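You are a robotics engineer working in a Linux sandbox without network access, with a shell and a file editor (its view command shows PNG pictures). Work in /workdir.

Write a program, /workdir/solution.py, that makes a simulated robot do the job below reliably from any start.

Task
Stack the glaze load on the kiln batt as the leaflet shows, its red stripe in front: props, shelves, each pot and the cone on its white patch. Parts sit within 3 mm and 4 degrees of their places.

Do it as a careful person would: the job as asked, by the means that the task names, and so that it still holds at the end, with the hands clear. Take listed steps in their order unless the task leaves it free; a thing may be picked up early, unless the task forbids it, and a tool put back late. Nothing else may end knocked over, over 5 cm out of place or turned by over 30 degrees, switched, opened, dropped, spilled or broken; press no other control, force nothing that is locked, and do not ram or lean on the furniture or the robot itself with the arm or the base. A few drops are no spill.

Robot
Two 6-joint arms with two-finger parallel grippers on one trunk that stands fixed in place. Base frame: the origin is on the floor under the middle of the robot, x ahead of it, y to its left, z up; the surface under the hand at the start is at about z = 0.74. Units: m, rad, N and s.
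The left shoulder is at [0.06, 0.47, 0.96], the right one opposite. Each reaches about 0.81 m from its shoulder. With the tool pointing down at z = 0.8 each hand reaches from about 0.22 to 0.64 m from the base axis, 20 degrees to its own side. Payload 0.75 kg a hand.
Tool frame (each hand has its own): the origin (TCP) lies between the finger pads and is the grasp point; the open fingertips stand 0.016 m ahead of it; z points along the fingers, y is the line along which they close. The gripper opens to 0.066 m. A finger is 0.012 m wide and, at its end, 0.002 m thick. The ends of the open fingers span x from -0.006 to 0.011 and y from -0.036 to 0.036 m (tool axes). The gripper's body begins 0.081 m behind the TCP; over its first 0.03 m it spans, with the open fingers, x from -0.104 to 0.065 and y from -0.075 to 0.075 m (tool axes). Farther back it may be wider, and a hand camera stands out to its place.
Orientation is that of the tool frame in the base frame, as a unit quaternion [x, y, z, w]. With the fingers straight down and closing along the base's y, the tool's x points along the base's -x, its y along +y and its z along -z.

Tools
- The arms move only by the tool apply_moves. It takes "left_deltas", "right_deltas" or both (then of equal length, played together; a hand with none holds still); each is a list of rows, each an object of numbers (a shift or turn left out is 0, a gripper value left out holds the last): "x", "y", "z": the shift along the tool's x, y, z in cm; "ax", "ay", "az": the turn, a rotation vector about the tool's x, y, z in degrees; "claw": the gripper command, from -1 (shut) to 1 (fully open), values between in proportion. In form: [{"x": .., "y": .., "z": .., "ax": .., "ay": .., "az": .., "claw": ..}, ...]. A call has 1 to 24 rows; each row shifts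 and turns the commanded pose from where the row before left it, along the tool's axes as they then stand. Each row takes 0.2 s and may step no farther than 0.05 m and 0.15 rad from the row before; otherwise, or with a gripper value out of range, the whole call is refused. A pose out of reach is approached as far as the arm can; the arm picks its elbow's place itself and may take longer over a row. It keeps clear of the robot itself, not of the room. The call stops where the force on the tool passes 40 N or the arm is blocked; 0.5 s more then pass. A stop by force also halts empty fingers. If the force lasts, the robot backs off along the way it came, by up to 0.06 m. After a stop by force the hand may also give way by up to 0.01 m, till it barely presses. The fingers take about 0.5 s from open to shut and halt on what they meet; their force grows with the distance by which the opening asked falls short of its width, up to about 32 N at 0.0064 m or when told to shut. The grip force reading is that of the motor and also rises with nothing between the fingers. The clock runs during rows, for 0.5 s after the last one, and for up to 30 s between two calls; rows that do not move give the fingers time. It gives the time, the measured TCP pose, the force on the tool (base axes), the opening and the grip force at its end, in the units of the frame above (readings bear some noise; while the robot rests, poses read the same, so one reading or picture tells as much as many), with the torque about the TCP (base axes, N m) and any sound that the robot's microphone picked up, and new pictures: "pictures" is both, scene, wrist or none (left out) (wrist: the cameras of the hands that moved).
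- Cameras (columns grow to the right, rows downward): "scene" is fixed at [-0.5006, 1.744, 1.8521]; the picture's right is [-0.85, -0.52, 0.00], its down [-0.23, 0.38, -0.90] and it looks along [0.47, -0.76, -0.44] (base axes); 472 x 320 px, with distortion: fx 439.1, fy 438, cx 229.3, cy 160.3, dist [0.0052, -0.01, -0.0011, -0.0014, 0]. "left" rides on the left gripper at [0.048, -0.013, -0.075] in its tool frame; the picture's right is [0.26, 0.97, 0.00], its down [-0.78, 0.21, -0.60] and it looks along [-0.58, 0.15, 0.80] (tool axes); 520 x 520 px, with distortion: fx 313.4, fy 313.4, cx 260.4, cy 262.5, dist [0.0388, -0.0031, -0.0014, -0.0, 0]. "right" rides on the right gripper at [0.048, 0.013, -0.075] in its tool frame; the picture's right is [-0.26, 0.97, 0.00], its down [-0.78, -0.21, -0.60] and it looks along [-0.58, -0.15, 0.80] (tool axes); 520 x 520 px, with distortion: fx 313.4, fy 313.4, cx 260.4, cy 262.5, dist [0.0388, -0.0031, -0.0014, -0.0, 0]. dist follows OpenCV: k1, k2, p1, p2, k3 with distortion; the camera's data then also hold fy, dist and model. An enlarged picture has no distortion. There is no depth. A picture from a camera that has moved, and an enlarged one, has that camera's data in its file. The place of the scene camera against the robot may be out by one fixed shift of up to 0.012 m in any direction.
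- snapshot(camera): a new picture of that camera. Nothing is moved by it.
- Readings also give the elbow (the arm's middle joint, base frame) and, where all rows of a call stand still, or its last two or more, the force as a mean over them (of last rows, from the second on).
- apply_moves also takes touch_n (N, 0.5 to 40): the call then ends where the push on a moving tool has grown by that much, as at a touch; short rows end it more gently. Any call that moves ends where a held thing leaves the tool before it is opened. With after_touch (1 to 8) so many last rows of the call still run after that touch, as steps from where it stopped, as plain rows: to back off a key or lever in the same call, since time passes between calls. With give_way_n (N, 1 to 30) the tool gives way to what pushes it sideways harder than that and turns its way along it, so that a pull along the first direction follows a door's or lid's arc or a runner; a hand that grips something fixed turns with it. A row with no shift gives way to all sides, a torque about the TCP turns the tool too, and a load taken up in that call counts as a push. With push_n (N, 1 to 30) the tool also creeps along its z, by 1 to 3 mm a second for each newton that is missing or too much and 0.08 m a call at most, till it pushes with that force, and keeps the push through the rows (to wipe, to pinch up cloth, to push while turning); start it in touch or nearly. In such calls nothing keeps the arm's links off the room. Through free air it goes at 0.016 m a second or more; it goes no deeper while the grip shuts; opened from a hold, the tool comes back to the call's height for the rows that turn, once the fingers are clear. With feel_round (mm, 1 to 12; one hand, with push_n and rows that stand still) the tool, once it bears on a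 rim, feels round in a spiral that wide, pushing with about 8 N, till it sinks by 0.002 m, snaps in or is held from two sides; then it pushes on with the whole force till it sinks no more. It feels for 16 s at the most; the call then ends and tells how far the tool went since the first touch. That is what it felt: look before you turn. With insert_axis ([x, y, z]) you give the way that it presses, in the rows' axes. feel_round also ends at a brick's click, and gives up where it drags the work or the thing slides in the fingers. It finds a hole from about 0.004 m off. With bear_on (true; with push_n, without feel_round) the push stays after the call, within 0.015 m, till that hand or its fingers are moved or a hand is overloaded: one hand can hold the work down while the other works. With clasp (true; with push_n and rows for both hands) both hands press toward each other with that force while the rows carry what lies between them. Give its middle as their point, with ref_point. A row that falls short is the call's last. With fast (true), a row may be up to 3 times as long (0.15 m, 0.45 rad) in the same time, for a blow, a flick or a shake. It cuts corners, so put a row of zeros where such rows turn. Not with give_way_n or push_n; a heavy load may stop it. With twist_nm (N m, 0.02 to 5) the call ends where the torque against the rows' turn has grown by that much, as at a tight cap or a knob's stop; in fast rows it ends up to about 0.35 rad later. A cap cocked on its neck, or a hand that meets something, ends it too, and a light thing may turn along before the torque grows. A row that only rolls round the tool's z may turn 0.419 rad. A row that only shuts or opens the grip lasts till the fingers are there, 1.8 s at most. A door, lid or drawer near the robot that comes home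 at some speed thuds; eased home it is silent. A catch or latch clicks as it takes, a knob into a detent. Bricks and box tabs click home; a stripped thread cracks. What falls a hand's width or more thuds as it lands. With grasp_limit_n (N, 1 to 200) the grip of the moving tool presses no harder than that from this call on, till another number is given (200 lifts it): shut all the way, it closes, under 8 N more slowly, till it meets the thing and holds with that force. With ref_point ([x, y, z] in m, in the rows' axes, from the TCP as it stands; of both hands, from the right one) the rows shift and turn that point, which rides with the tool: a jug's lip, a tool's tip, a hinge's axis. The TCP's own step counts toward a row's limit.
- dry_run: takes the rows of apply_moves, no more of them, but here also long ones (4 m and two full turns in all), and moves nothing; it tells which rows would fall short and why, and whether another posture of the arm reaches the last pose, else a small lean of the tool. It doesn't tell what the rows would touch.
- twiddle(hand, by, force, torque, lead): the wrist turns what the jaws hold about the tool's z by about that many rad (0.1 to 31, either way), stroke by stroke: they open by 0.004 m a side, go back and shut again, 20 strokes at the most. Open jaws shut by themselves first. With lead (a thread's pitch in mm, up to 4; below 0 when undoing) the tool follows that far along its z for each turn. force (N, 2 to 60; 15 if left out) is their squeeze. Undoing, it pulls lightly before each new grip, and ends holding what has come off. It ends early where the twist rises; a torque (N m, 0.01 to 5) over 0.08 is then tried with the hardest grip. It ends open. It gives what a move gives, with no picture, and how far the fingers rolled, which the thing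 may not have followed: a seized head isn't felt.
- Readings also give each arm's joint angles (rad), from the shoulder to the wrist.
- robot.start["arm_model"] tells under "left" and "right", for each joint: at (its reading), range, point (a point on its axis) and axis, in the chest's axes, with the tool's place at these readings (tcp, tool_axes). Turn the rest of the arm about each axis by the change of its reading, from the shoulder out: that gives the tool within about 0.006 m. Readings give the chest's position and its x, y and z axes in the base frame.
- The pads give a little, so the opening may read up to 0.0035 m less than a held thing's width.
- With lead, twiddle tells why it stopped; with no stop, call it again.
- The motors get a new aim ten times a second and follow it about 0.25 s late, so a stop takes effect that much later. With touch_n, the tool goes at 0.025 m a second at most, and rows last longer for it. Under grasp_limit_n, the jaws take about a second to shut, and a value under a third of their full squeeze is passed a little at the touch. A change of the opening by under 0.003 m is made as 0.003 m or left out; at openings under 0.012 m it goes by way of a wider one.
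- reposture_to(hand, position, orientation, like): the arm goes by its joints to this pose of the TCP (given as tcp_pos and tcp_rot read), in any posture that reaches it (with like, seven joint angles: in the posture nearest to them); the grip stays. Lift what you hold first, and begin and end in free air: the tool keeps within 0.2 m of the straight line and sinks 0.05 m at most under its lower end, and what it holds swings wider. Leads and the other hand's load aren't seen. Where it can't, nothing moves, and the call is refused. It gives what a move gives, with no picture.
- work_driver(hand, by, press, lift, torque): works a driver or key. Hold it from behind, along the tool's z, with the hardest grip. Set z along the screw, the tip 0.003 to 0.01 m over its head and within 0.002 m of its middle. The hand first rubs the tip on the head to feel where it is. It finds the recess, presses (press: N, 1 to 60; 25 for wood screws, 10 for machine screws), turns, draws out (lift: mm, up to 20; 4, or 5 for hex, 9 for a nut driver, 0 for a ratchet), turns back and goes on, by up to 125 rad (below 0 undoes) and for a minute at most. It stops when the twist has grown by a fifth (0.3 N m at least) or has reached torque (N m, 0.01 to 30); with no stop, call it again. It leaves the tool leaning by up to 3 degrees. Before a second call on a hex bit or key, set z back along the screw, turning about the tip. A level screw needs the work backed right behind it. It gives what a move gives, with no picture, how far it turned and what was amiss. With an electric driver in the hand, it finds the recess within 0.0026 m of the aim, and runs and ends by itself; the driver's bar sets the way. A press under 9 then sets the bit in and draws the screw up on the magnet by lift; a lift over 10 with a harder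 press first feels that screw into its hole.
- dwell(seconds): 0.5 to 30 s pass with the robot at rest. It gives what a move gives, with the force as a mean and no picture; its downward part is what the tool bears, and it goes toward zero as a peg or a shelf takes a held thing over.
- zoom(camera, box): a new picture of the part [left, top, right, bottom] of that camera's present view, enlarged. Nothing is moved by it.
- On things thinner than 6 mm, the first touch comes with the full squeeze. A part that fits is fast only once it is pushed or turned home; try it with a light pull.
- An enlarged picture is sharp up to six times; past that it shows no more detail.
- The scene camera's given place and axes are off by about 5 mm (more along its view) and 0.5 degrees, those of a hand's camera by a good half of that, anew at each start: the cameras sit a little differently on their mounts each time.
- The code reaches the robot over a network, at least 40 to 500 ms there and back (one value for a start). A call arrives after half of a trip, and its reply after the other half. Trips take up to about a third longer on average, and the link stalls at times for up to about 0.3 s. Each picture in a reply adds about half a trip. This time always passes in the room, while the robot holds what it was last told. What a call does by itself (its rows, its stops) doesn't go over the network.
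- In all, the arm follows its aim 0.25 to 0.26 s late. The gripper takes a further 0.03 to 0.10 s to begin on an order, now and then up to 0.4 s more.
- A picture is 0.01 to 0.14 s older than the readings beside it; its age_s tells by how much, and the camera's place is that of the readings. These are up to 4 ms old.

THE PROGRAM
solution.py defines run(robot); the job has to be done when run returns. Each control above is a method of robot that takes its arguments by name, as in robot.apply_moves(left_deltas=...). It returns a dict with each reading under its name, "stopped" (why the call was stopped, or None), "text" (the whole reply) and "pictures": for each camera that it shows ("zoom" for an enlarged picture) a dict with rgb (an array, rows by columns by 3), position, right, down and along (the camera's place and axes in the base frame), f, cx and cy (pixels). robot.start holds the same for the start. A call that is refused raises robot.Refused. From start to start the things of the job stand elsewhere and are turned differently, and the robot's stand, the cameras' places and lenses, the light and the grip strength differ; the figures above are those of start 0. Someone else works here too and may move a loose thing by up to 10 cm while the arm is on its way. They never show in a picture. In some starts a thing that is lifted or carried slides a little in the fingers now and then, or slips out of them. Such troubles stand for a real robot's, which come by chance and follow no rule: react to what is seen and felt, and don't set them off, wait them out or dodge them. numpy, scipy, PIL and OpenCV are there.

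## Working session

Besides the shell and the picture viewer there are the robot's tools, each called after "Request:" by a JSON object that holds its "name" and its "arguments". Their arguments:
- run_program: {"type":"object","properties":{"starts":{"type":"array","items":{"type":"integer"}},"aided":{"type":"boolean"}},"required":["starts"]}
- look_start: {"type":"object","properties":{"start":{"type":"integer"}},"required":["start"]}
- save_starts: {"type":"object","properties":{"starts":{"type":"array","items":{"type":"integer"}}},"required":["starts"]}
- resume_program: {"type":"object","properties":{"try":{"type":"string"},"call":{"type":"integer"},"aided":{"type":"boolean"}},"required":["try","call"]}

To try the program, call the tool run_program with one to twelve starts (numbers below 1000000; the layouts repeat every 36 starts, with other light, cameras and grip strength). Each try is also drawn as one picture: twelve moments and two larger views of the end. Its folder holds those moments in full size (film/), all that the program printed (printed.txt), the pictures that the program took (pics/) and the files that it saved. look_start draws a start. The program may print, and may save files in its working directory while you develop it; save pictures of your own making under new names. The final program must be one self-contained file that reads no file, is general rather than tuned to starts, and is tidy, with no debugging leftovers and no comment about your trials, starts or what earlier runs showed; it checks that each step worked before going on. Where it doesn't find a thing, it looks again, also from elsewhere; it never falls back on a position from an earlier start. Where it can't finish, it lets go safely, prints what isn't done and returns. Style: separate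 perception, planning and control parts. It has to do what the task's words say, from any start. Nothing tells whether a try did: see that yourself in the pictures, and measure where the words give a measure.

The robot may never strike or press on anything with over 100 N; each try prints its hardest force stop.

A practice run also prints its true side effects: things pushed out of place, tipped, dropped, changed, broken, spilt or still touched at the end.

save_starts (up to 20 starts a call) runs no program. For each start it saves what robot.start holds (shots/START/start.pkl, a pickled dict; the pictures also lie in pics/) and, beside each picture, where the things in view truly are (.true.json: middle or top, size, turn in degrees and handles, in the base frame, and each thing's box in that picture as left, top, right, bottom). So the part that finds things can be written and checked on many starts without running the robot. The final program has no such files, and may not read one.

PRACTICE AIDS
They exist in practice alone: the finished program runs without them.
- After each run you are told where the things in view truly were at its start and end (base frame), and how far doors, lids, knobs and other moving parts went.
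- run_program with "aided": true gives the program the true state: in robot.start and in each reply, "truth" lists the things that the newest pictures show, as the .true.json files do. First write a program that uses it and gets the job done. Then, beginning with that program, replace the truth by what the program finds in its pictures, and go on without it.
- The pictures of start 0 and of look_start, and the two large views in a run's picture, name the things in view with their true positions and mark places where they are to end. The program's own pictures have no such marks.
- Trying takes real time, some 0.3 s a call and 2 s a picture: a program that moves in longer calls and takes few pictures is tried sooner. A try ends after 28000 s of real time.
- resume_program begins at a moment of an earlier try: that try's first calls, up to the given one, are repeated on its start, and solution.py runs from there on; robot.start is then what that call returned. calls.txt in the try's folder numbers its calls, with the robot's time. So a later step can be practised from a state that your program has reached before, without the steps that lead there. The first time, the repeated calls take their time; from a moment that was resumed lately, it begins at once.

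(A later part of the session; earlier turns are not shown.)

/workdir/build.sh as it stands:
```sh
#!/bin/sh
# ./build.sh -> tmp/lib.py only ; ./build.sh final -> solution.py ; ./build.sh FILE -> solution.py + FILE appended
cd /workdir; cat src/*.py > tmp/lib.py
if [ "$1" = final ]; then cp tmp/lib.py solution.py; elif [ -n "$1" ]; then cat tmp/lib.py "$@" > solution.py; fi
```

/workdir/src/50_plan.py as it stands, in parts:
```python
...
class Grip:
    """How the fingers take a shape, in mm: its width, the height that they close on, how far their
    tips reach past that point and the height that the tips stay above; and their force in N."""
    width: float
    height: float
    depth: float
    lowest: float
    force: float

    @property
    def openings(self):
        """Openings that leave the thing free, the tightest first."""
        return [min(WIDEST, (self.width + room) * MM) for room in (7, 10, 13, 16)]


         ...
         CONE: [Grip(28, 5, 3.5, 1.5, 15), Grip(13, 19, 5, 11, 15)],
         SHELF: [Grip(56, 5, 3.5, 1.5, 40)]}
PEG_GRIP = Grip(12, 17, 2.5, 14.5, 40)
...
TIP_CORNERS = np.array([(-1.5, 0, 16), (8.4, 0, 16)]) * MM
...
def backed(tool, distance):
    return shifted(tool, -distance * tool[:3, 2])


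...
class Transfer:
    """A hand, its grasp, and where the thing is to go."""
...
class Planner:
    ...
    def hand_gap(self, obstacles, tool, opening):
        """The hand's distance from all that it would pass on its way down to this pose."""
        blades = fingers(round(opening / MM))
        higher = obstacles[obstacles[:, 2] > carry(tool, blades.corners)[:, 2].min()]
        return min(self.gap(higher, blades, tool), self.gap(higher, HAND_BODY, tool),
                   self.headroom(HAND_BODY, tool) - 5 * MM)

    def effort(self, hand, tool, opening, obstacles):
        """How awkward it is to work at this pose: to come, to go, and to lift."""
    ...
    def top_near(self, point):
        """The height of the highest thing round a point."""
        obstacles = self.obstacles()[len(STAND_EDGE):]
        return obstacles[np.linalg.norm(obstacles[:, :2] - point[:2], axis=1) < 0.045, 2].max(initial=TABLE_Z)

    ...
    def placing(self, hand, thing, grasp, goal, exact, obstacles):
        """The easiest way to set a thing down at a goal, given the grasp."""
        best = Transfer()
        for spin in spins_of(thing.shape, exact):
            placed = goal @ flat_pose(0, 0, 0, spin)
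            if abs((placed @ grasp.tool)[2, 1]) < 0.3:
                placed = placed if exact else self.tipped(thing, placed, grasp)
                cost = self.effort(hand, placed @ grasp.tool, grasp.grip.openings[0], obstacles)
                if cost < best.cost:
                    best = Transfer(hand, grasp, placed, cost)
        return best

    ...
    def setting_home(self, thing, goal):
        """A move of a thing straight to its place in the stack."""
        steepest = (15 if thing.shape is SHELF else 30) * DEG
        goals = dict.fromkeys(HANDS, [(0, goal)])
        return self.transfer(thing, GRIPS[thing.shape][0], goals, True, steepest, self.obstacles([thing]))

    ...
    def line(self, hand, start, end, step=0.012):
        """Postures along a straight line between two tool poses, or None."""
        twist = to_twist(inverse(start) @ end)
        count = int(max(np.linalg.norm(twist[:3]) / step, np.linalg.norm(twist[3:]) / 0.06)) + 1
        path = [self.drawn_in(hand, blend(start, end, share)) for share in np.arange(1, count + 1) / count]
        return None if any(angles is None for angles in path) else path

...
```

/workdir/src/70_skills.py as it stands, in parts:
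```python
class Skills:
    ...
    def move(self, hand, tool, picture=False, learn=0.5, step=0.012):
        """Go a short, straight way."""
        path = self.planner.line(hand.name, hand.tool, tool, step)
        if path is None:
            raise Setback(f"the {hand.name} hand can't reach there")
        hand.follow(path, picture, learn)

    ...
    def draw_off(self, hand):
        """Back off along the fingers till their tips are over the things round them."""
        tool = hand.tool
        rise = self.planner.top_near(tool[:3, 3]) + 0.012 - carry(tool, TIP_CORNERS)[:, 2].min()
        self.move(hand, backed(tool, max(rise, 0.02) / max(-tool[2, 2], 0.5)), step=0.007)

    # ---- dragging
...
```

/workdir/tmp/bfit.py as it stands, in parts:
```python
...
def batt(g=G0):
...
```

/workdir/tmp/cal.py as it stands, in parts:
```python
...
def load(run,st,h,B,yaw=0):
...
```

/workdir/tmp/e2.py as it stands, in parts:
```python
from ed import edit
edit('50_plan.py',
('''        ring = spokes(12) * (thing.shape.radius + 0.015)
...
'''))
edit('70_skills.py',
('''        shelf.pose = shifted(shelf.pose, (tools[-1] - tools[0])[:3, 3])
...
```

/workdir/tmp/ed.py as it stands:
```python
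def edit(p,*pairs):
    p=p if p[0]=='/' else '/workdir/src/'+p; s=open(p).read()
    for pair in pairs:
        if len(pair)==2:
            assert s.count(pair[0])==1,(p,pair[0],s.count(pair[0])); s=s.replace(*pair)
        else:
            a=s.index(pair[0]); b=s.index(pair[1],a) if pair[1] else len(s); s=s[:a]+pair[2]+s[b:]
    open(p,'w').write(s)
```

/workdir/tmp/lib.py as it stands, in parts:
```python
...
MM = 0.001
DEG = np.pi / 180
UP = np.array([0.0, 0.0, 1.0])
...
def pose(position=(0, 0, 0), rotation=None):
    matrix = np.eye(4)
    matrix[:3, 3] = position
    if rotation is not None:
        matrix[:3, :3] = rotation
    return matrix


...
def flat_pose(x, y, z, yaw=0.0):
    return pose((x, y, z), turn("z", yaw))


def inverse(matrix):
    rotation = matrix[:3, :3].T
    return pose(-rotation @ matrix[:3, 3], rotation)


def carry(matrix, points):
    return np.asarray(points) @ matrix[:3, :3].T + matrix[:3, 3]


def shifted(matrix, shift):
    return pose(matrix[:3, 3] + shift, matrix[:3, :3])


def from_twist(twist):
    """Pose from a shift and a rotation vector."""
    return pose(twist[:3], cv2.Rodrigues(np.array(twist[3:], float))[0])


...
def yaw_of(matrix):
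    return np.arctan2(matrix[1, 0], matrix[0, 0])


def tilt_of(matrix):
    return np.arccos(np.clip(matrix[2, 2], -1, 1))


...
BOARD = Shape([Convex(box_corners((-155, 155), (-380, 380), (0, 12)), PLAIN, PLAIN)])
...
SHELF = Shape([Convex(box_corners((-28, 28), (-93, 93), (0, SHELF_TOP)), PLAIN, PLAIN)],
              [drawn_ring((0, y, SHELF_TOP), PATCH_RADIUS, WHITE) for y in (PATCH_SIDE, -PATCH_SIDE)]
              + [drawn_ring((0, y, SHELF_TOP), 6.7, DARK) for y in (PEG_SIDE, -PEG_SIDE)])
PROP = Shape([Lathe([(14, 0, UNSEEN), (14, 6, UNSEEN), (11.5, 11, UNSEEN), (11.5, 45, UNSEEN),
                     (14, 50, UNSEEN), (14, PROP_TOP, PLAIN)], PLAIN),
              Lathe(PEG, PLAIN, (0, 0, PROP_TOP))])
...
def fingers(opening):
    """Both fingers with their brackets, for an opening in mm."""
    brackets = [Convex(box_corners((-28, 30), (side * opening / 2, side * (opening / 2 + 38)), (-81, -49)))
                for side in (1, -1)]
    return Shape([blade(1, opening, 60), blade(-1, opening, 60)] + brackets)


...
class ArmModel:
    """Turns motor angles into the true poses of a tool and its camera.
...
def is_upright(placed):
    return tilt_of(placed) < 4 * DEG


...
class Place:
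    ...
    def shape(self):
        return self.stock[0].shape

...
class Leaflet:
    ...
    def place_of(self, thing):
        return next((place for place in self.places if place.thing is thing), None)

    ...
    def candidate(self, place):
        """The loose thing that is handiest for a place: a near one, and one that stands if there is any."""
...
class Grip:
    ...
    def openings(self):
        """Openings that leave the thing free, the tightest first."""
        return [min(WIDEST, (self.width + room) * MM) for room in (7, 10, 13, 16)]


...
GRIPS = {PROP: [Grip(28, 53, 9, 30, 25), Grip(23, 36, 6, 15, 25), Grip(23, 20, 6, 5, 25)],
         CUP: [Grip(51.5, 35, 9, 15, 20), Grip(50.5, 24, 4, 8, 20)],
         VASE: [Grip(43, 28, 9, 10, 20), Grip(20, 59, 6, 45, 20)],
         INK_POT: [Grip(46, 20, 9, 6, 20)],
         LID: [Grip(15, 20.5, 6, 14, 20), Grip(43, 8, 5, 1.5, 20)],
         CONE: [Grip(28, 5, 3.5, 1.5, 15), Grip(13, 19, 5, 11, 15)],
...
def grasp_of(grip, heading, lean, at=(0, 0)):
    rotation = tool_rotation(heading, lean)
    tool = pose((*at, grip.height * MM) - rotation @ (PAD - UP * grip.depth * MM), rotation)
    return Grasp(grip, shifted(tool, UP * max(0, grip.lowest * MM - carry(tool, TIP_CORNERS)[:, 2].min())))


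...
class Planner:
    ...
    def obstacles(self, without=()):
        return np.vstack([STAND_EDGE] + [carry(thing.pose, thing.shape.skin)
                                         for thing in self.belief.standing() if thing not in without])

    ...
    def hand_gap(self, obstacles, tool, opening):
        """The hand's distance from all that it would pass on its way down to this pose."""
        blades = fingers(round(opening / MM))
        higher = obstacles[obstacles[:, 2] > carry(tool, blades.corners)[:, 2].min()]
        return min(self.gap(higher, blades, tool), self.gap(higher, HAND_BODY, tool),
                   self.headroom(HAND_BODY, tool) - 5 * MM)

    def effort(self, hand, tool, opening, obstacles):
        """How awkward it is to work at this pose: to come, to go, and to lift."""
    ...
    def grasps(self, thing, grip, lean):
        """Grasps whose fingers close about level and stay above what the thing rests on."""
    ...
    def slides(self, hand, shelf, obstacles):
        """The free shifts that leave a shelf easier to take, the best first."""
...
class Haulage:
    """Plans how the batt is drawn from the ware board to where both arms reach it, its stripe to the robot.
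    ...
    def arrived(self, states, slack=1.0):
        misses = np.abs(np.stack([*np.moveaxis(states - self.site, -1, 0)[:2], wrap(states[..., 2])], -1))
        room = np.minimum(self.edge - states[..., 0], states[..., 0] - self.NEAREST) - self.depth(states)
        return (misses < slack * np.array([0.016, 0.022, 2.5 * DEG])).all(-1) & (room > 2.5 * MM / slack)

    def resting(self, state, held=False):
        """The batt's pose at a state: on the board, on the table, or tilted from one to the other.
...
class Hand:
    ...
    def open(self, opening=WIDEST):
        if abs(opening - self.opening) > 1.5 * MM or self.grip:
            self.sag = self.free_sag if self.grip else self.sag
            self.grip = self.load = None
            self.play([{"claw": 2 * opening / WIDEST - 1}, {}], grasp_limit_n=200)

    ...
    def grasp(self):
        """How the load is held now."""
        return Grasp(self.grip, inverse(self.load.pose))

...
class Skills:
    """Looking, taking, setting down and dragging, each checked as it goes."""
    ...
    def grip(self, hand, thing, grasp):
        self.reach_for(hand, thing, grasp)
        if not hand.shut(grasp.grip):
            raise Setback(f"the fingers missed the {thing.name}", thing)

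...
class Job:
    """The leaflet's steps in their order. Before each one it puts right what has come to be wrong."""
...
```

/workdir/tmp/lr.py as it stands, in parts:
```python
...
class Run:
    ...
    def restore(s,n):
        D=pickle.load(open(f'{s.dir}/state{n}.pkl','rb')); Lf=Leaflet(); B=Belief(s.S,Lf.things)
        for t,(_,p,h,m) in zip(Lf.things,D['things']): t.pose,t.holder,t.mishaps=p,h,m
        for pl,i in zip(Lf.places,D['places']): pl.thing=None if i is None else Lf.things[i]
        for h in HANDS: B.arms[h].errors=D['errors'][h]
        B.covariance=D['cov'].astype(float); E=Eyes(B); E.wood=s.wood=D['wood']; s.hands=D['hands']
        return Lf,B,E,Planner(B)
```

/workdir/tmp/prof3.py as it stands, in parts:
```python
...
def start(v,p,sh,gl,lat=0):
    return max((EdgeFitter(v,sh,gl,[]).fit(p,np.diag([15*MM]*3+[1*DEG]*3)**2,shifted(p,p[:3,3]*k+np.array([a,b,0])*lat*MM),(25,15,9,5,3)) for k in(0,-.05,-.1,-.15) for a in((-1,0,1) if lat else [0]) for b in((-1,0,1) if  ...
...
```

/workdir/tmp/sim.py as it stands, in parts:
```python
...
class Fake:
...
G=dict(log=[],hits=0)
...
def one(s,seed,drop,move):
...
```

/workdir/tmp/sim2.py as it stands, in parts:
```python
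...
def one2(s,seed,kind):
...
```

Request:
{"name": "run_program", "arguments": {"starts": [0,7,8,9], "aided": true}}

```text
start 0: the program ran to its end; ended at 908 s after 408 calls; force stops 0; side effects: none; picture: runs/023_start0/film.png
truly, at the start (base frame, m): kiln batt with a red stripe middle [0.505, 0.05, 0.763], turned -90.0 degrees; kiln prop middle [0.474, 0.403, 0.784], turned -72.0 degrees; kiln prop middle [0.455, 0.32, 0.784], turned -90.0 degrees; kiln prop middle [0.473, 0.258, 0.784], turned 67.0 degrees; kiln prop middle [0.455, 0.2, 0.784], turned -90.0 degrees; half shelf middle [0.641, 0.293, 0.757], turned -113.0 degrees; half shelf middle [0.535, 0.29, 0.757], turned -90.0 degrees; pink tea cup middle [0.379, -0.116, 0.762], turned -4.0 degrees; green tea cup middle [0.462, -0.149, 0.774], turned -7.0 degrees; blue bud vase middle [0.403, -0.345, 0.775], turned -77.0 degrees; purple ink pot middle [0.547, -0.11, 0.769], turned -90.0 degrees; ink pot lid middle [0.692, -0.177, 0.765], turned -148.0 degrees; witness cone middle [0.46, -0.275, 0.781], turned -90.0 degrees; ware board middle [0.575, 0.05, 0.746], turned -90.0 degrees
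truly, at the end (base frame, m): kiln batt with a red stripe middle [0.316, -0.017, 0.751], turned -93.0 degrees; kiln prop middle [0.278, -0.088, 0.786], turned 176.0 degrees; kiln prop middle [0.286, 0.06, 0.786], turned -134.0 degrees; kiln prop middle [0.347, -0.093, 0.786], turned 19.0 degrees; kiln prop middle [0.354, 0.055, 0.786], turned -109.0 degrees; half shelf middle [0.282, -0.014, 0.815], turned -93.0 degrees; half shelf middle [0.35, -0.019, 0.815], turned -93.0 degrees; pink tea cup middle [0.35, -0.018, 0.776], turned 10.0 degrees; green tea cup middle [0.282, -0.015, 0.776], turned 8.0 degrees; blue bud vase middle [0.403, -0.345, 0.775], turned -77.0 degrees; yellow bud vase middle [0.475, -0.365, 0.775], turned -119.0 degrees; purple ink pot middle [0.547, -0.11, 0.769], turned -90.0 degrees; ink pot lid middle [0.692, -0.177, 0.765], turned -148.0 degrees; witness cone middle [0.46, -0.275, 0.781], turned -90.0 degrees
The load is stacked.

start 7: the program ran to its end; ended at 873 s after 401 calls; force stops 0; side effects: none; picture: runs/023_start7/film.png
truly, at the start (base frame, m): kiln batt with a red stripe middle [0.505, 0.15, 0.763], turned -90.0 degrees; kiln prop middle [0.455, 0.48, 0.784], turned -90.0 degrees; kiln prop middle [0.473, 0.407, 0.784], turned -133.0 degrees; kiln prop middle [0.455, 0.36, 0.784], turned -90.0 degrees; kiln prop middle [0.47, 0.307, 0.784], turned 134.0 degrees; half shelf middle [0.625, 0.39, 0.757], turned -90.0 degrees; half shelf middle [0.535, 0.39, 0.757], turned -90.0 degrees; pink tea cup middle [0.426, -0.072, 0.774], turned 0.0 degrees; green tea cup middle [0.356, 0.007, 0.762], turned -107.0 degrees; blue bud vase middle [0.541, -0.217, 0.787], turned 99.0 degrees; yellow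 bud vase middle [0.375, -0.188, 0.775], turned 132.0 degrees; purple ink pot middle [0.528, -0.009, 0.769], turned -116.0 degrees; ink pot lid middle [0.545, -0.095, 0.765], turned -90.0 degrees; witness cone middle [0.46, -0.175, 0.781], turned -90.0 degrees; ware board middle [0.575, 0.15, 0.746], turned -90.0 degrees
truly, at the end (base frame, m): kiln batt with a red stripe middle [0.304, -0.015, 0.751], turned -92.0 degrees; kiln prop middle [0.274, 0.06, 0.786], turned -165.0 degrees; kiln prop middle [0.336, -0.09, 0.786], turned 146.0 degrees; kiln prop middle [0.268, -0.088, 0.786], turned 171.0 degrees; kiln prop middle [0.342, 0.057, 0.786], turned 122.0 degrees; half shelf middle [0.271, -0.015, 0.815], turned -92.0 degrees; half shelf middle [0.339, -0.016, 0.815], turned -92.0 degrees; pink tea cup middle [0.337, -0.017, 0.776], turned -3.0 degrees; green tea cup middle [0.27, -0.013, 0.776], turned -178.0 degrees; blue bud vase middle [0.541, -0.217, 0.787], turned 99.0 degrees; yellow bud vase middle [0.375, -0.188, 0.775], turned 132.0 degrees; purple ink pot middle [0.528, -0.009, 0.769], turned -115.0 degrees; ink pot lid middle [0.545, -0.095, 0.765], turned -90.0 degrees; witness cone middle [0.46, -0.175, 0.781], turned -90.0 degrees
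The load is stacked.

start 8: the program ran to its end; ended at 935 s after 371 calls; force stops 0; side effects: none; picture: runs/023_start8/film.png
truly, at the start (base frame, m): kiln batt with a red stripe middle [0.505, 0.05, 0.763], turned -90.0 degrees; kiln prop middle [0.462, 0.451, 0.772], turned 105.0 degrees; kiln prop middle [0.452, 0.33, 0.784], turned 58.0 degrees; kiln prop middle [0.455, 0.26, 0.784], turned -90.0 degrees; kiln prop middle [0.465, 0.201, 0.784], turned -45.0 degrees; half shelf middle [0.625, 0.29, 0.757], turned -90.0 degrees; half shelf middle [0.535, 0.29, 0.757], turned -90.0 degrees; pink tea cup middle [0.389, 0.058, 0.762], turned 31.0 degrees; green tea cup middle [0.369, -0.083, 0.764], turned 77.0 degrees; blue bud vase middle [0.361, -0.251, 0.775], turned 45.0 degrees; yellow bud vase middle [0.548, -0.414, 0.761], turned 151.0 degrees; purple ink pot middle [0.547, -0.11, 0.769], turned -90.0 degrees; ink pot lid middle [0.704, -0.195, 0.765], turned 24.0 degrees; witness cone middle [0.449, -0.321, 0.781], turned -44.0 degrees; ware board middle [0.575, 0.05, 0.746], turned -90.0 degrees
truly, at the end (base frame, m): kiln batt with a red stripe middle [0.312, 0.006, 0.751], turned -91.0 degrees; kiln prop middle [0.277, -0.068, 0.786], turned 55.0 degrees; kiln prop middle [0.279, 0.079, 0.786], turned 15.0 degrees; kiln prop middle [0.345, -0.069, 0.786], turned -132.0 degrees; kiln prop middle [0.347, 0.079, 0.786], turned -58.0 degrees; half shelf middle [0.625, 0.29, 0.757], turned -90.0 degrees; half shelf middle [0.535, 0.29, 0.757], turned -90.0 degrees; pink tea cup middle [0.345, 0.005, 0.776], turned 40.0 degrees; green tea cup middle [0.277, 0.006, 0.776], turned 143.0 degrees; blue bud vase middle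 [0.361, -0.251, 0.775], turned 45.0 degrees; yellow bud vase middle [0.548, -0.414, 0.761], turned 151.0 degrees; purple ink pot middle [0.547, -0.11, 0.769], turned -90.0 degrees; ink pot lid middle [0.704, -0.195, 0.765], turned 24.0 degrees; witness cone middle [0.449, -0.321, 0.781], turned -44.0 degrees
Not done, because the half shelf can't be taken where it is. Not in place: half shelf, half shelf, blue vase, yellow vase, ink pot, cone, lid.

start 9: the program ran to its end; ended at 1060 s after 484 calls; force stops 0; side effects: none; picture: runs/023_start9/film.png
truly, at the start (base frame, m): kiln batt with a red stripe middle [0.51, 0.154, 0.763], turned -90.0 degrees; kiln prop middle [0.447, 0.57, 0.754], turned -175.0 degrees; kiln prop middle [0.459, 0.424, 0.784], turned -90.0 degrees; kiln prop middle [0.459, 0.364, 0.784], turned -90.0 degrees; kiln prop middle [0.459, 0.304, 0.784], turned -90.0 degrees; half shelf middle [0.684, 0.399, 0.757], turned 98.0 degrees; half shelf middle [0.539, 0.394, 0.757], turned -90.0 degrees; pink tea cup middle [0.362, -0.006, 0.762], turned 68.0 degrees; green tea cup middle [0.373, 0.083, 0.762], turned -67.0 degrees; blue bud vase middle [0.507, -0.205, 0.787], turned 16.0 degrees; yellow bud vase middle [0.577, -0.251, 0.775], turned -159.0 degrees; purple ink pot middle [0.552, -0.006, 0.769], turned -90.0 degrees; ink pot lid middle [0.55, -0.091, 0.765], turned -90.0 degrees; witness cone middle [0.471, -0.271, 0.769], turned 168.0 degrees; ware board middle [0.58, 0.154, 0.746], turned -90.0 degrees
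truly, at the end (base frame, m): kiln batt with a red stripe middle [0.311, -0.004, 0.751], turned -91.0 degrees; kiln prop middle [0.276, -0.078, 0.786], turned -131.0 degrees; kiln prop middle [0.279, 0.07, 0.786], turned -163.0 degrees; kiln prop middle [0.344, -0.078, 0.786], turned -134.0 degrees; kiln prop middle [0.347, 0.069, 0.786], turned -123.0 degrees; half shelf middle [0.278, -0.003, 0.815], turned 89.0 degrees; half shelf middle [0.345, -0.005, 0.815], turned -91.0 degrees; pink tea cup middle [0.345, -0.004, 0.776], turned 31.0 degrees; green tea cup middle [0.277, -0.004, 0.776], turned -34.0 degrees; blue bud vase middle [0.507, -0.205, 0.787], turned 16.0 degrees; yellow bud vase middle [0.577, -0.251, 0.775], turned -159.0 degrees; purple ink pot middle [0.552, -0.006, 0.769], turned -90.0 degrees; ink pot lid middle [0.55, -0.091, 0.765], turned -90.0 degrees; witness cone middle [0.471, -0.271, 0.769], turned 168.0 degrees
The load is stacked.
```

```bash
cd /workdir; for s in 0 7 9; do echo == $s; sed -n '/=== displaced/,$p' runs/023_start$s/dev.txt | grep -E "DRAW|located|SETBACK|SITS|OFF" | cut -c1-120; done; echo == 8; grep -E "found" runs/023_start8/dev.txt | cut -c1-110 | head -4; grep -B12 -A6 -m1 "can't be taken" runs/023_start8/dev.txt | cut -c1-130; cat tmp/lr.py
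```

```text
== 0
[357 807s] located 0.00 half shelf [663 348 758] tilt0 yaw-31 err[-1.3  5.5  0.5] T0 Y-32
[380 848s] located 0.00 half shelf [493 300 757] tilt0 yaw-180 err[-0.3  4.1  0.2] T0 Y0
[382 857s] located 0.00 half shelf [493 300 757] tilt0 yaw-180 err[0.2 4.1 0.1] T0 Y0
[407 902s] located 0.92 half shelf [284 -11 814] tilt0 yaw177 err[ 1.7  2.7 -0.5] T0 Y-3
[407 902s] SITS half shelf [-0.   0.8 -0.3] tilt0.1 yaw179.9 fit0.26 TRUE [-0.1  1.2  0. ] T0 Y0
== 7
[368 816s] located 0.00 half shelf [651 498 758] tilt0 yaw7 err[-2.3  4.6  0.7] T0 Y6
[400 867s] located 0.88 half shelf [272 -13 814] tilt0 yaw-2 err[ 0.8  2.3 -0.6] T0 Y-2
[400 867s] SITS half shelf [ 0.9 -1.3 -0.3] tilt0.0 yaw0.0 fit0.52 TRUE [ 1.  -1.2  0. ] T0 Y0
== 9
[450 979s] located 0.00 half shelf [685 407 758] tilt0 yaw-169 err[ 4.5 -3.8  0.7] T0 Y-168
[452 988s] located 0.00 half shelf [686 407 758] tilt0 yaw-168 err[ 4.6 -3.6  0.9] T0 Y-168
[452 988s] DRAW left [-155.    0.    0.] lean14 open66
[458 1004s] located 0.00 half shelf [559 417 757] tilt0 yaw31 err[ 5.3 -2.6  0.2] T0 Y-149
[460 1012s] located 0.00 half shelf [559 417 757] tilt0 yaw31 err[ 5.1 -2.7  0.2] T0 Y-149
[483 1054s] located 0.89 half shelf [279  -4 814] tilt0 yaw-2 err[ 1.  -1.2 -1.1] T0 Y179
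[483 1054s] SITS half shelf [ 0.2 -0.1 -0.3] tilt0.1 yaw-0.2 fit0.06 TRUE [1.  0.4 0. ] T0 Y-180
== 8
[28 106s]   found ware board [574  53 746] tilt0 yaw0
[28 106s]   found batt [505  52 763] tilt0 yaw0 err[ 0.   2.2 -0.3] T0 Y0
[28 106s]   found half shelf [534 293 757] tilt0 yaw0 err[-0.6  3.4 -0.3] T0 Y0
[28 106s]   found half shelf [624 294 757] tilt0 yaw-180 err[-0.8  3.6 -0.3] T0 Y0
[305 693s] SITS green cup [-0.2 -0.1 -0.1] tilt0.2 yaw-2.8 fit0.07 TRUE [-1.  -0.6  0. ] T0 Y-126
[308 708s] located 0.87 pink cup [332 219 763] tilt0 yaw4 err[-0.7  1.7  0.6] T0 Y121
[308 708s] reach left lean0 w52 pink cup [332 219 763] tilt0 yaw4 err[-0.7  1.7  0.6] T0 Y121
[312 717s]   at grasp [ 0.9 -0.8 -0.4] share 0.80 open 65.6
[313 719s]   shut 49.6 18.2
[328 740s]   lined [-0.1 -0.5  0.9] calls 12
[329 742s]   open moved [ 0.2 -0.  -0. ]
[332 752s] located 0.83 pink cup [345   7 777] tilt0 yaw16 err[0.4 1.9 0.7] T0 Y130
[332 752s] SITS pink cup [-0.  -0.5  0.2] tilt0.2 yaw16.6 fit0.17 TRUE [-1.  -0.4  0. ] T0 Y131
[334 762s] located 0.00 half shelf [533 293 756] tilt1 yaw-180 err[-1.6  2.7 -1.5] T0 Y0
[334 762s] ASIDE half shelf
[334 762s] ASIDE half shelf
[334 762s] SETBACK the half shelf can't be taken where it is
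[334 762s] AGAIN half shelf 3
[336 771s] located 0.00 half shelf [533 293 755] tilt1 yaw-180 err[-1.6  2.9 -1.5] T0 Y0
[338 780s] located 0.00 half shelf [534 293 756] tilt1 yaw-180 err[-1.5  3.2 -1.4] T0 Y0
[338 780s] ASIDE half shelf
[338 780s] ASIDE half shelf
[338 780s] SETBACK the half shelf can't be taken where it is
from dbg import *
import glob,os
from PIL import Image
class Run:
    def __init__(s,run):
        s.dir=f'/workdir/runs/{run}'; s.C,s.L=pickle.load(open(s.dir+'/dev.pkl','rb'))
        s.S=dict(s.C[0]); s.K={h:Kinematics(s.S['arm_model'][h],np.array(s.S['chest position'])) for h in HANDS}
        files=[f for f in sorted(glob.glob(s.dir+'/pics/*.png'),key=lambda f:int(os.path.basename(f).split('_')[0])) if not os.path.basename(f).startswith('000')]
        idx=[i for i,c in enumerate(s.C) if i and isinstance(c,dict) and c.get('pictures')]
        s.file=dict(zip(idx,files)); s.idx=idx; s.wood={}
        if len(idx)!=len(files): print('pics',len(files),'calls',len(idx))
    def view(s,i):
        c=s.C[i]; h=next(iter(c['pictures'])); p=dict(c['pictures'][h]); p['rgb']=np.array(Image.open(s.file[i]).convert('RGB'))
        v=View(p,h,s.K[h].read(c,h),c[h+'_gripper_width']); v.n=i; v.wood=s.wood.get(h); return v
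    def views(s,a,b): return [s.view(i) for i in s.idx if a<=i<=b and i in s.file]
    def truth(s,i):
        while not(isinstance(s.C[i],dict) and s.C[i].get('truth')): i-=1
        return s.C[i]['truth']
    def restore(s,n):
        D=pickle.load(open(f'{s.dir}/state{n}.pkl','rb')); Lf=Leaflet(); B=Belief(s.S,Lf.things)
        for t,(_,p,h,m) in zip(Lf.things,D['things']): t.pose,t.holder,t.mishaps=p,h,m
        for pl,i in zip(Lf.places,D['places']): pl.thing=None if i is None else Lf.things[i]
        for h in HANDS: B.arms[h].errors=D['errors'][h]
        B.covariance=D['cov'].astype(float); E=Eyes(B); E.wood=s.wood=D['wood']; s.hands=D['hands']
        return Lf,B,E,Planner(B)
```

```bash
cd /workdir/tmp; cat > t_x.py <<'EOF'
from lr import *
R=Run('023_start8'); Lf,B,E,P=R.restore(334); sh=Lf.things[2] if Lf.things[2].pose[0,3]<.58 else Lf.things[3]
print(sh.pose[:3,3]*1e3,tilt_of(sh.pose)/DEG,Lf.board.pose[:3,3]*1e3,tilt_of(Lf.board.pose)/DEG)
ob=P.obstacles([sh]); g=GRIPS[SHELF][0]
for gr in P.grasps(sh,g,0):
    t=sh.pose@gr.tool; bl=fingers(round(g.openings[0]/MM))
    print(P.effort('left',t,g.openings[0],ob),P.hand_gap(ob,t,g.openings[0])*1e3,carry(t,bl.corners)[:,2].min()*1e3,P.hand_gap(P.obstacles([sh,Lf.board]),t,g.openings[0])*1e3)
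print(carry(Lf.board.pose,BOARD.skin)[:,2].max()*1e3)
print(len(P.slides('left',sh,ob)))
EOF
python3 t_x.py
```

```text
[533.35 292.73 750.51] 0.5722204271483321 [574.21  52.81 740.  ] 0.0
inf 1.7070570792225639 751.6735785184726 23.47454286324265
inf 1.70705707922246 751.6737586661293 23.474542863242547
752.0
0
```

```bash
cd /workdir/tmp; cat > e3.py <<'EOF'
from ed import edit
edit('50_plan.py',
('''        """The hand's distance from all that it would pass on its way down to this pose."""
        blades = fingers(round(opening / MM))
        higher = obstacles[obstacles[:, 2] > carry(tool, blades.corners)[:, 2].min()]
''','''        """The hand's distance from all that it would pass on its way down to this pose.

        What is about level with the fingertips is the ground that the work rests on, and doesn't count.
        """
        blades = fingers(round(opening / MM))
        higher = obstacles[obstacles[:, 2] > carry(tool, blades.corners)[:, 2].min() + 2.5 * MM]
'''))
edit('70_skills.py',
('''        """Back off along the fingers till their tips are over the things round them."""
        tool = hand.tool
        rise = self.planner.top_near(tool[:3, 3]) + 0.012 - carry(tool, TIP_CORNERS)[:, 2].min()
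        self.move(hand, backed(tool, max(rise, 0.02) / max(-tool[2, 2], 0.5)), step=0.007)
''','''        """Back off along the fingers, or else straight up, till their tips are over the things round them."""
        tool = hand.tool
        rise = max(self.planner.top_near(tool[:3, 3]) + 0.012 - carry(tool, TIP_CORNERS)[:, 2].min(), 0.02)
        goal = backed(tool, rise / max(-tool[2, 2], 0.5))
        self.move(hand, goal if self.planner.line(hand.name, tool, goal, 0.007) else shifted(tool, UP * rise),
                  step=0.007)
'''))
EOF
python3 e3.py; cd ..; ./build.sh; cd tmp; python3 t_x.py; python3 - <<'EOF'
import sim2
from sim2 import *
G['twist']=1.0; G['stat']=[]
print(one2(12,14,'shelf'))
EOF
cut -c1-200 simlog/m12_14.txt | head
```

```text
[533.35 292.73 750.51] 0.5722204271483321 [574.21  52.81 740.  ] 0.0
0.13614555302776662 23.47454286324265 751.6735785184726 23.47454286324265
0.3937176037555426 23.474542863242547 751.6737586661293 23.474542863242547
752.0
0
None
start
reach left half shelf [535. 190. 752.] tilt0 lean0 56
aside half shelf
draw half shelf [715. 166. 752.]
aside half shelf
reach left half shelf [622. 128. 752.] tilt0 lean21 56
reach left half shelf [490. 200. 752.] tilt0 lean0 56
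```

```bash
cd /workdir/tmp; cat > sim3.py <<'EOF'
# whole job with noisy poses and arm errors
import sim
from sim import *
from sim2 import settle_flat
N={}
_loc=Skills.locate
def noisy(J,t,rng):
    true=N[t][0] if t in N and N[t][1] is t.pose else t.pose
    on=abs(true[0,3]-J.batt.pose[0,3])<.07 and abs(true[1,3]-J.batt.pose[1,3])<.1
    if not is_upright(true): n=np.r_[rng.normal(0,.002,3),rng.normal(0,3*DEG,3)]
    elif t.shape is SHELF and not on: n=np.r_[rng.normal(0,.0005,2),rng.normal(0,.0012),rng.normal(0,.7*DEG,3)]
    else: n=np.r_[rng.normal(0,.0004,2),rng.normal(0,.0006),rng.normal(0,.25*DEG,3)]
    m=t.shape.middle; t.pose=true@pose(m)@from_twist(n)@pose(-m); N[t]=(true,t.pose)
def loc(s,t,stacked=False):
    _loc(s,t,stacked); noisy(G['job'],t,G['rng'])
Skills.locate=loc
_gb=Job.get_bearings
def gb(s):
    rng=G['rng']
    for a in s.belief.arms.values(): a.errors=rng.normal(0,1,len(a.errors))*ArmModel.SPREAD
    for t in s.leaflet.things[2:]: noisy(s,t,rng)
    _gb(s)
Job.get_bearings=gb
if __name__=='__main__':
    for seed in range(int(sys.argv[1]),int(sys.argv[2])):
        for s in range(36):
            r=one(s,seed,float(sys.argv[3]),.3)
            if r!='skip' and not(r[:2]=='OK' and 'setbacks0' in r): print(s,seed,r,flush=True)
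    print('done')
EOF
(timeout 1700 python3 sim3.py 100 102 0 > o1.txt 2>&1 &  timeout 1700 python3 sim3.py 110 112 0.06 > o2.txt 2>&1; wait); cat o1.txt o2.txt
```

```text
Still running in the background as job /tmp/bash_jobs.1000/fabb35d72092 (pid 4282).
```

```bash
cd /workdir/tmp; cat o1.txt o2.txt; ls -t simlog | head -3
```

```text
done
9 110 FAIL slipped takes82 drops2 setbacks0 hits0 48s
4 111 FAIL STUCK ink pot [211. -47. 763.] tilt91 head175 takes29 drops5 setbacks1 hits1 76s
14 111 FAIL STUCK ink pot [219. 181. 761.] tilt89 head109 takes16 drops1 setbacks1 hits0 28s
16 111 FAIL the parts didn't come near enough to their places takes83 drops0 setbacks0 hits0 48s
21_111.txt
20_111.txt
19_111.txt
```

```bash
cd /workdir/tmp; tail -8 simlog/9_110.txt | cut -c1-150; echo; tail -6 simlog/16_111.txt | cut -c1-150; echo; grep -n "SETBACK\|HIT\|DROP" simlog/4_111.txt | cut -c1-200; echo; tail -5 simlog/14_111.txt | cut -c1-200
```

```text
aside half shelf
reach left half shelf [490. 401. 752.] tilt1 lean1 56
aside half shelf
reach left half shelf [489. 400. 755.] tilt1 lean1 56
aside half shelf
reach left half shelf [489. 400. 754.] tilt0 lean0 56
aside half shelf
reach left half shelf [490. 400. 753.] tilt1 lean1 56

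aside half shelf
reach left half shelf [470. 300. 751.] tilt1 lean1 56
aside half shelf
reach left half shelf [470. 300. 753.] tilt1 lean1 56
aside half shelf
reach left half shelf [469. 300. 753.] tilt1 lean1 56

9:DROP prop [474. 102. 766.] tilt90 head-31
10:SETBACK slipped 
14:HIT -1 lean2 [496.  92. 773.] [('half shelf', 'f')] stand30 ['take', 'grip', 'f', 'reach_for', 'move']
29:DROP lid [ 538. -249.  765.] tilt0 head0
30:SETBACK slipped 
32:DROP lid [400.  -3. 753.] tilt135 head-40
33:SETBACK slipped 
40:DROP lid [395. -18. 753.] tilt0 head0
41:SETBACK slipped 
45:DROP ink pot [211. -50. 763.] tilt90 head177
46:SETBACK slipped 
48:SETBACK the ink pot can't be taken where it is [('advance', 2489), ('fill', 2632), ('sa', 83), ('f', 50), ('set_aside', 2599)]

reach right ink pot [ 515. -127.  752.] tilt1 lean1 46
DROP ink pot [218. 180. 763.] tilt90 head106
SETBACK slipped 
aside ink pot
SETBACK the ink pot can't be taken where it is [('advance', 2489), ('fill', 2632), ('sa', 83), ('f', 50), ('set_aside', 2599)]
```

```bash
cd /workdir/tmp; cat o2.txt | tail -3; cat > t_y.py <<'EOF'
from sim3 import *
Job.MOST_ACTIONS=30
for s,seed in ((9,110),(16,111)):
    print(one(s,seed,.06,.3)); J=G['job']; P=J.planner
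    pl=next(p for p in J.places if not p.thing); goal=J.leaflet.goal(pl); other=J.places[6].thing
    print(pl.spot,(inverse(goal)@other.pose)[:3,3]*1e3,yaw_of(inverse(goal)@other.pose)/DEG,J.batt.pose[:3,3]*1e3)
    g=GRIPS[SHELF][0]; t=goal@grasp_of(g,np.pi/2,0).tool; sh=J.leaflet.candidate(pl)
    print(P.hand_gap(P.obstacles([sh]),t,g.openings[0])*1e3,P.hand_gap(P.obstacles([sh,other]),t,g.openings[0])*1e3)
EOF
python3 t_y.py
```

```text
4 111 FAIL STUCK ink pot [211. -47. 763.] tilt91 head175 takes29 drops5 setbacks1 hits1 76s
14 111 FAIL STUCK ink pot [219. 181. 761.] tilt89 head109 takes16 drops1 setbacks1 hits0 28s
16 111 FAIL the parts didn't come near enough to their places takes83 drops0 setbacks0 hits0 48s
FAIL slipped takes17 drops2 setbacks0 hits0 14s
(-34.0, 0, 70.0) [66.83 -0.02  0.54] -0.327101455456886 [307.27  -4.72 740.  ]
1.8697820547176267 30.0
FAIL the parts didn't come near enough to their places takes18 drops0 setbacks0 hits0 15s
(-34.0, 0, 70.0) [66.82  0.27  0.78] 0.324804716590767 [290.17  -0.51 740.  ]
1.7592700171814857 17.208450345332736
```

```bash
cd /workdir/tmp; cat > e4.py <<'EOF'
from ed import edit
edit('50_plan.py',
('''    """How the fingers take a shape, in mm: its width, the height that they close on, how far their
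    tips reach past that point and the height that the tips stay above; and their force in N."""
''','''    """How the fingers take a shape, in mm: its width, the height that they close on, how far their tips reach
    past that point and the height that the tips stay above; their force in N; and the least that they open by."""
'''),
('''    force: float

''','''    force: float
    least: float = 7

'''),
("for room in (7, 10, 13, 16)]","for room in range(self.least, 17, 3)]"),
("least: float = 7","least: int = 7"),
("SHELF: [Grip(56, 5, 3.5, 1.5, 40)]}","SHELF: [Grip(56, 5, 3.5, 1.5, 40, 4)]}"),
('''        """The easiest way to set a thing down at a goal, given the grasp."""
        best = Transfer()
''','''        """The easiest way to set a thing down at a goal, given the grasp.

        The slot between the two shelves is so narrow that only the shut fingers are asked to fit in it.
        """
        best = Transfer()
        opening = grasp.grip.width * MM if thing.shape is SHELF and exact else grasp.grip.openings[0]
'''),
("cost = self.effort(hand, placed @ grasp.tool, grasp.grip.openings[0], obstacles)","cost = self.effort(hand, placed @ grasp.tool, opening, obstacles)"))
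EOF
python3 e4.py; cd ..; ./build.sh; awk 'length>120' src/*.py; cd tmp; python3 t_y.py 2>&1 | grep -v "^ " | head -3; cat > t_z.py <<'EOF'
# slack of the home placements: how does the best gap look for each place, over batt sites and stack errors
from sim import *
S=pickle.load(open('/workdir/shots/0/start.pkl','rb')); rng=np.random.default_rng(1); bad={}; worst={}
for it in range(120):
    J=Job(Fake(S)); B,P,L=J.belief,J.planner,J.leaflet
    for a in B.arms.values(): a.errors=rng.normal(0,1,len(a.errors))*ArmModel.SPREAD
    bx=rng.choice([.525,.575,.625]); L.board.pose=flat_pose(bx,rng.choice([-.05,.05,.15]),.74); H=Haulage(B,L.board,L.batt)
    while 1:
        st=H.site+rng.uniform(-1,1,3)*1.3*np.array([.016,.022,2.5*DEG])
        if H.arrived(st,1.3): break
    L.batt.pose=H.resting(st)
    for k,pl in enumerate(L.places):
        t=[x for x in pl.stock if not L.place_of(x)][0]; side=1 if t.shape in(PROP,SHELF) else -1
        t.pose=flat_pose(.47,.3*side,.752,rng.uniform(-.3,.3) if t.shape is SHELF else rng.uniform(0,7))
        plan=P.setting_home(t,L.goal(pl))
        if not plan.hand: bad.setdefault(k,[]).append((st*(1e3,1e3,1/DEG)).round().tolist())
        else: worst[k]=max(worst.get(k,0),round(plan.cost,1))
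        a=rng.uniform(0,7); r=rng.uniform(0,.0012 if t.shape is PROP else .0022)
        t.pose=L.goal(pl)@flat_pose(r*np.cos(a),r*np.sin(a),rng.normal(0,.0005),rng.normal(0,.5*DEG)); pl.thing=t
print(worst); print({k:(len(v),v[:4]) for k,v in bad.items()})
EOF
timeout 560 python3 t_z.py
```

```text
FAIL slipped takes17 drops2 setbacks0 hits0 15s
(34.0, 31.0, 80.0) [ -0.54 -30.89  -9.77] -0.2998912859555764 [307.27  -4.72 740.  ]
30.0 30.0
{0: 0, 1: np.float64(1.4), 2: np.float64(0.1), 3: np.float64(1.0), 4: np.float64(0.7), 5: np.float64(0.2), 6: np.float64(0.3), 7: np.float64(4.4), 8: np.float64(0.2), 9: 0, 10: np.float64(0.9), 11: np.float64(2.3), 12: np.float64(0.9)}
{}
```

```bash
cd /workdir/tmp; tail -n +5 o2.txt; python3 - <<'EOF'
from sim3 import *
for s,seed in ((9,110),(16,111)): print(one(s,seed,.06,.3))
EOF
cd ..; ./build.sh final; md5sum solution.py; wc -l solution.py; python3 -m pyflakes solution.py 2>&1 | head
```

```text
25 111 FAIL STUCK ink pot [244. 115. 756.] tilt0 head36 takes17 drops1 setbacks1 hits0 16s
done
OK takes22 drops2 setbacks0 hits0 20s
OK takes17 drops0 setbacks0 hits0 17s
823d6c37452e0c82e7bed88f022e8086  solution.py
2682 solution.py
python3.13: No module named pyflakes
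```

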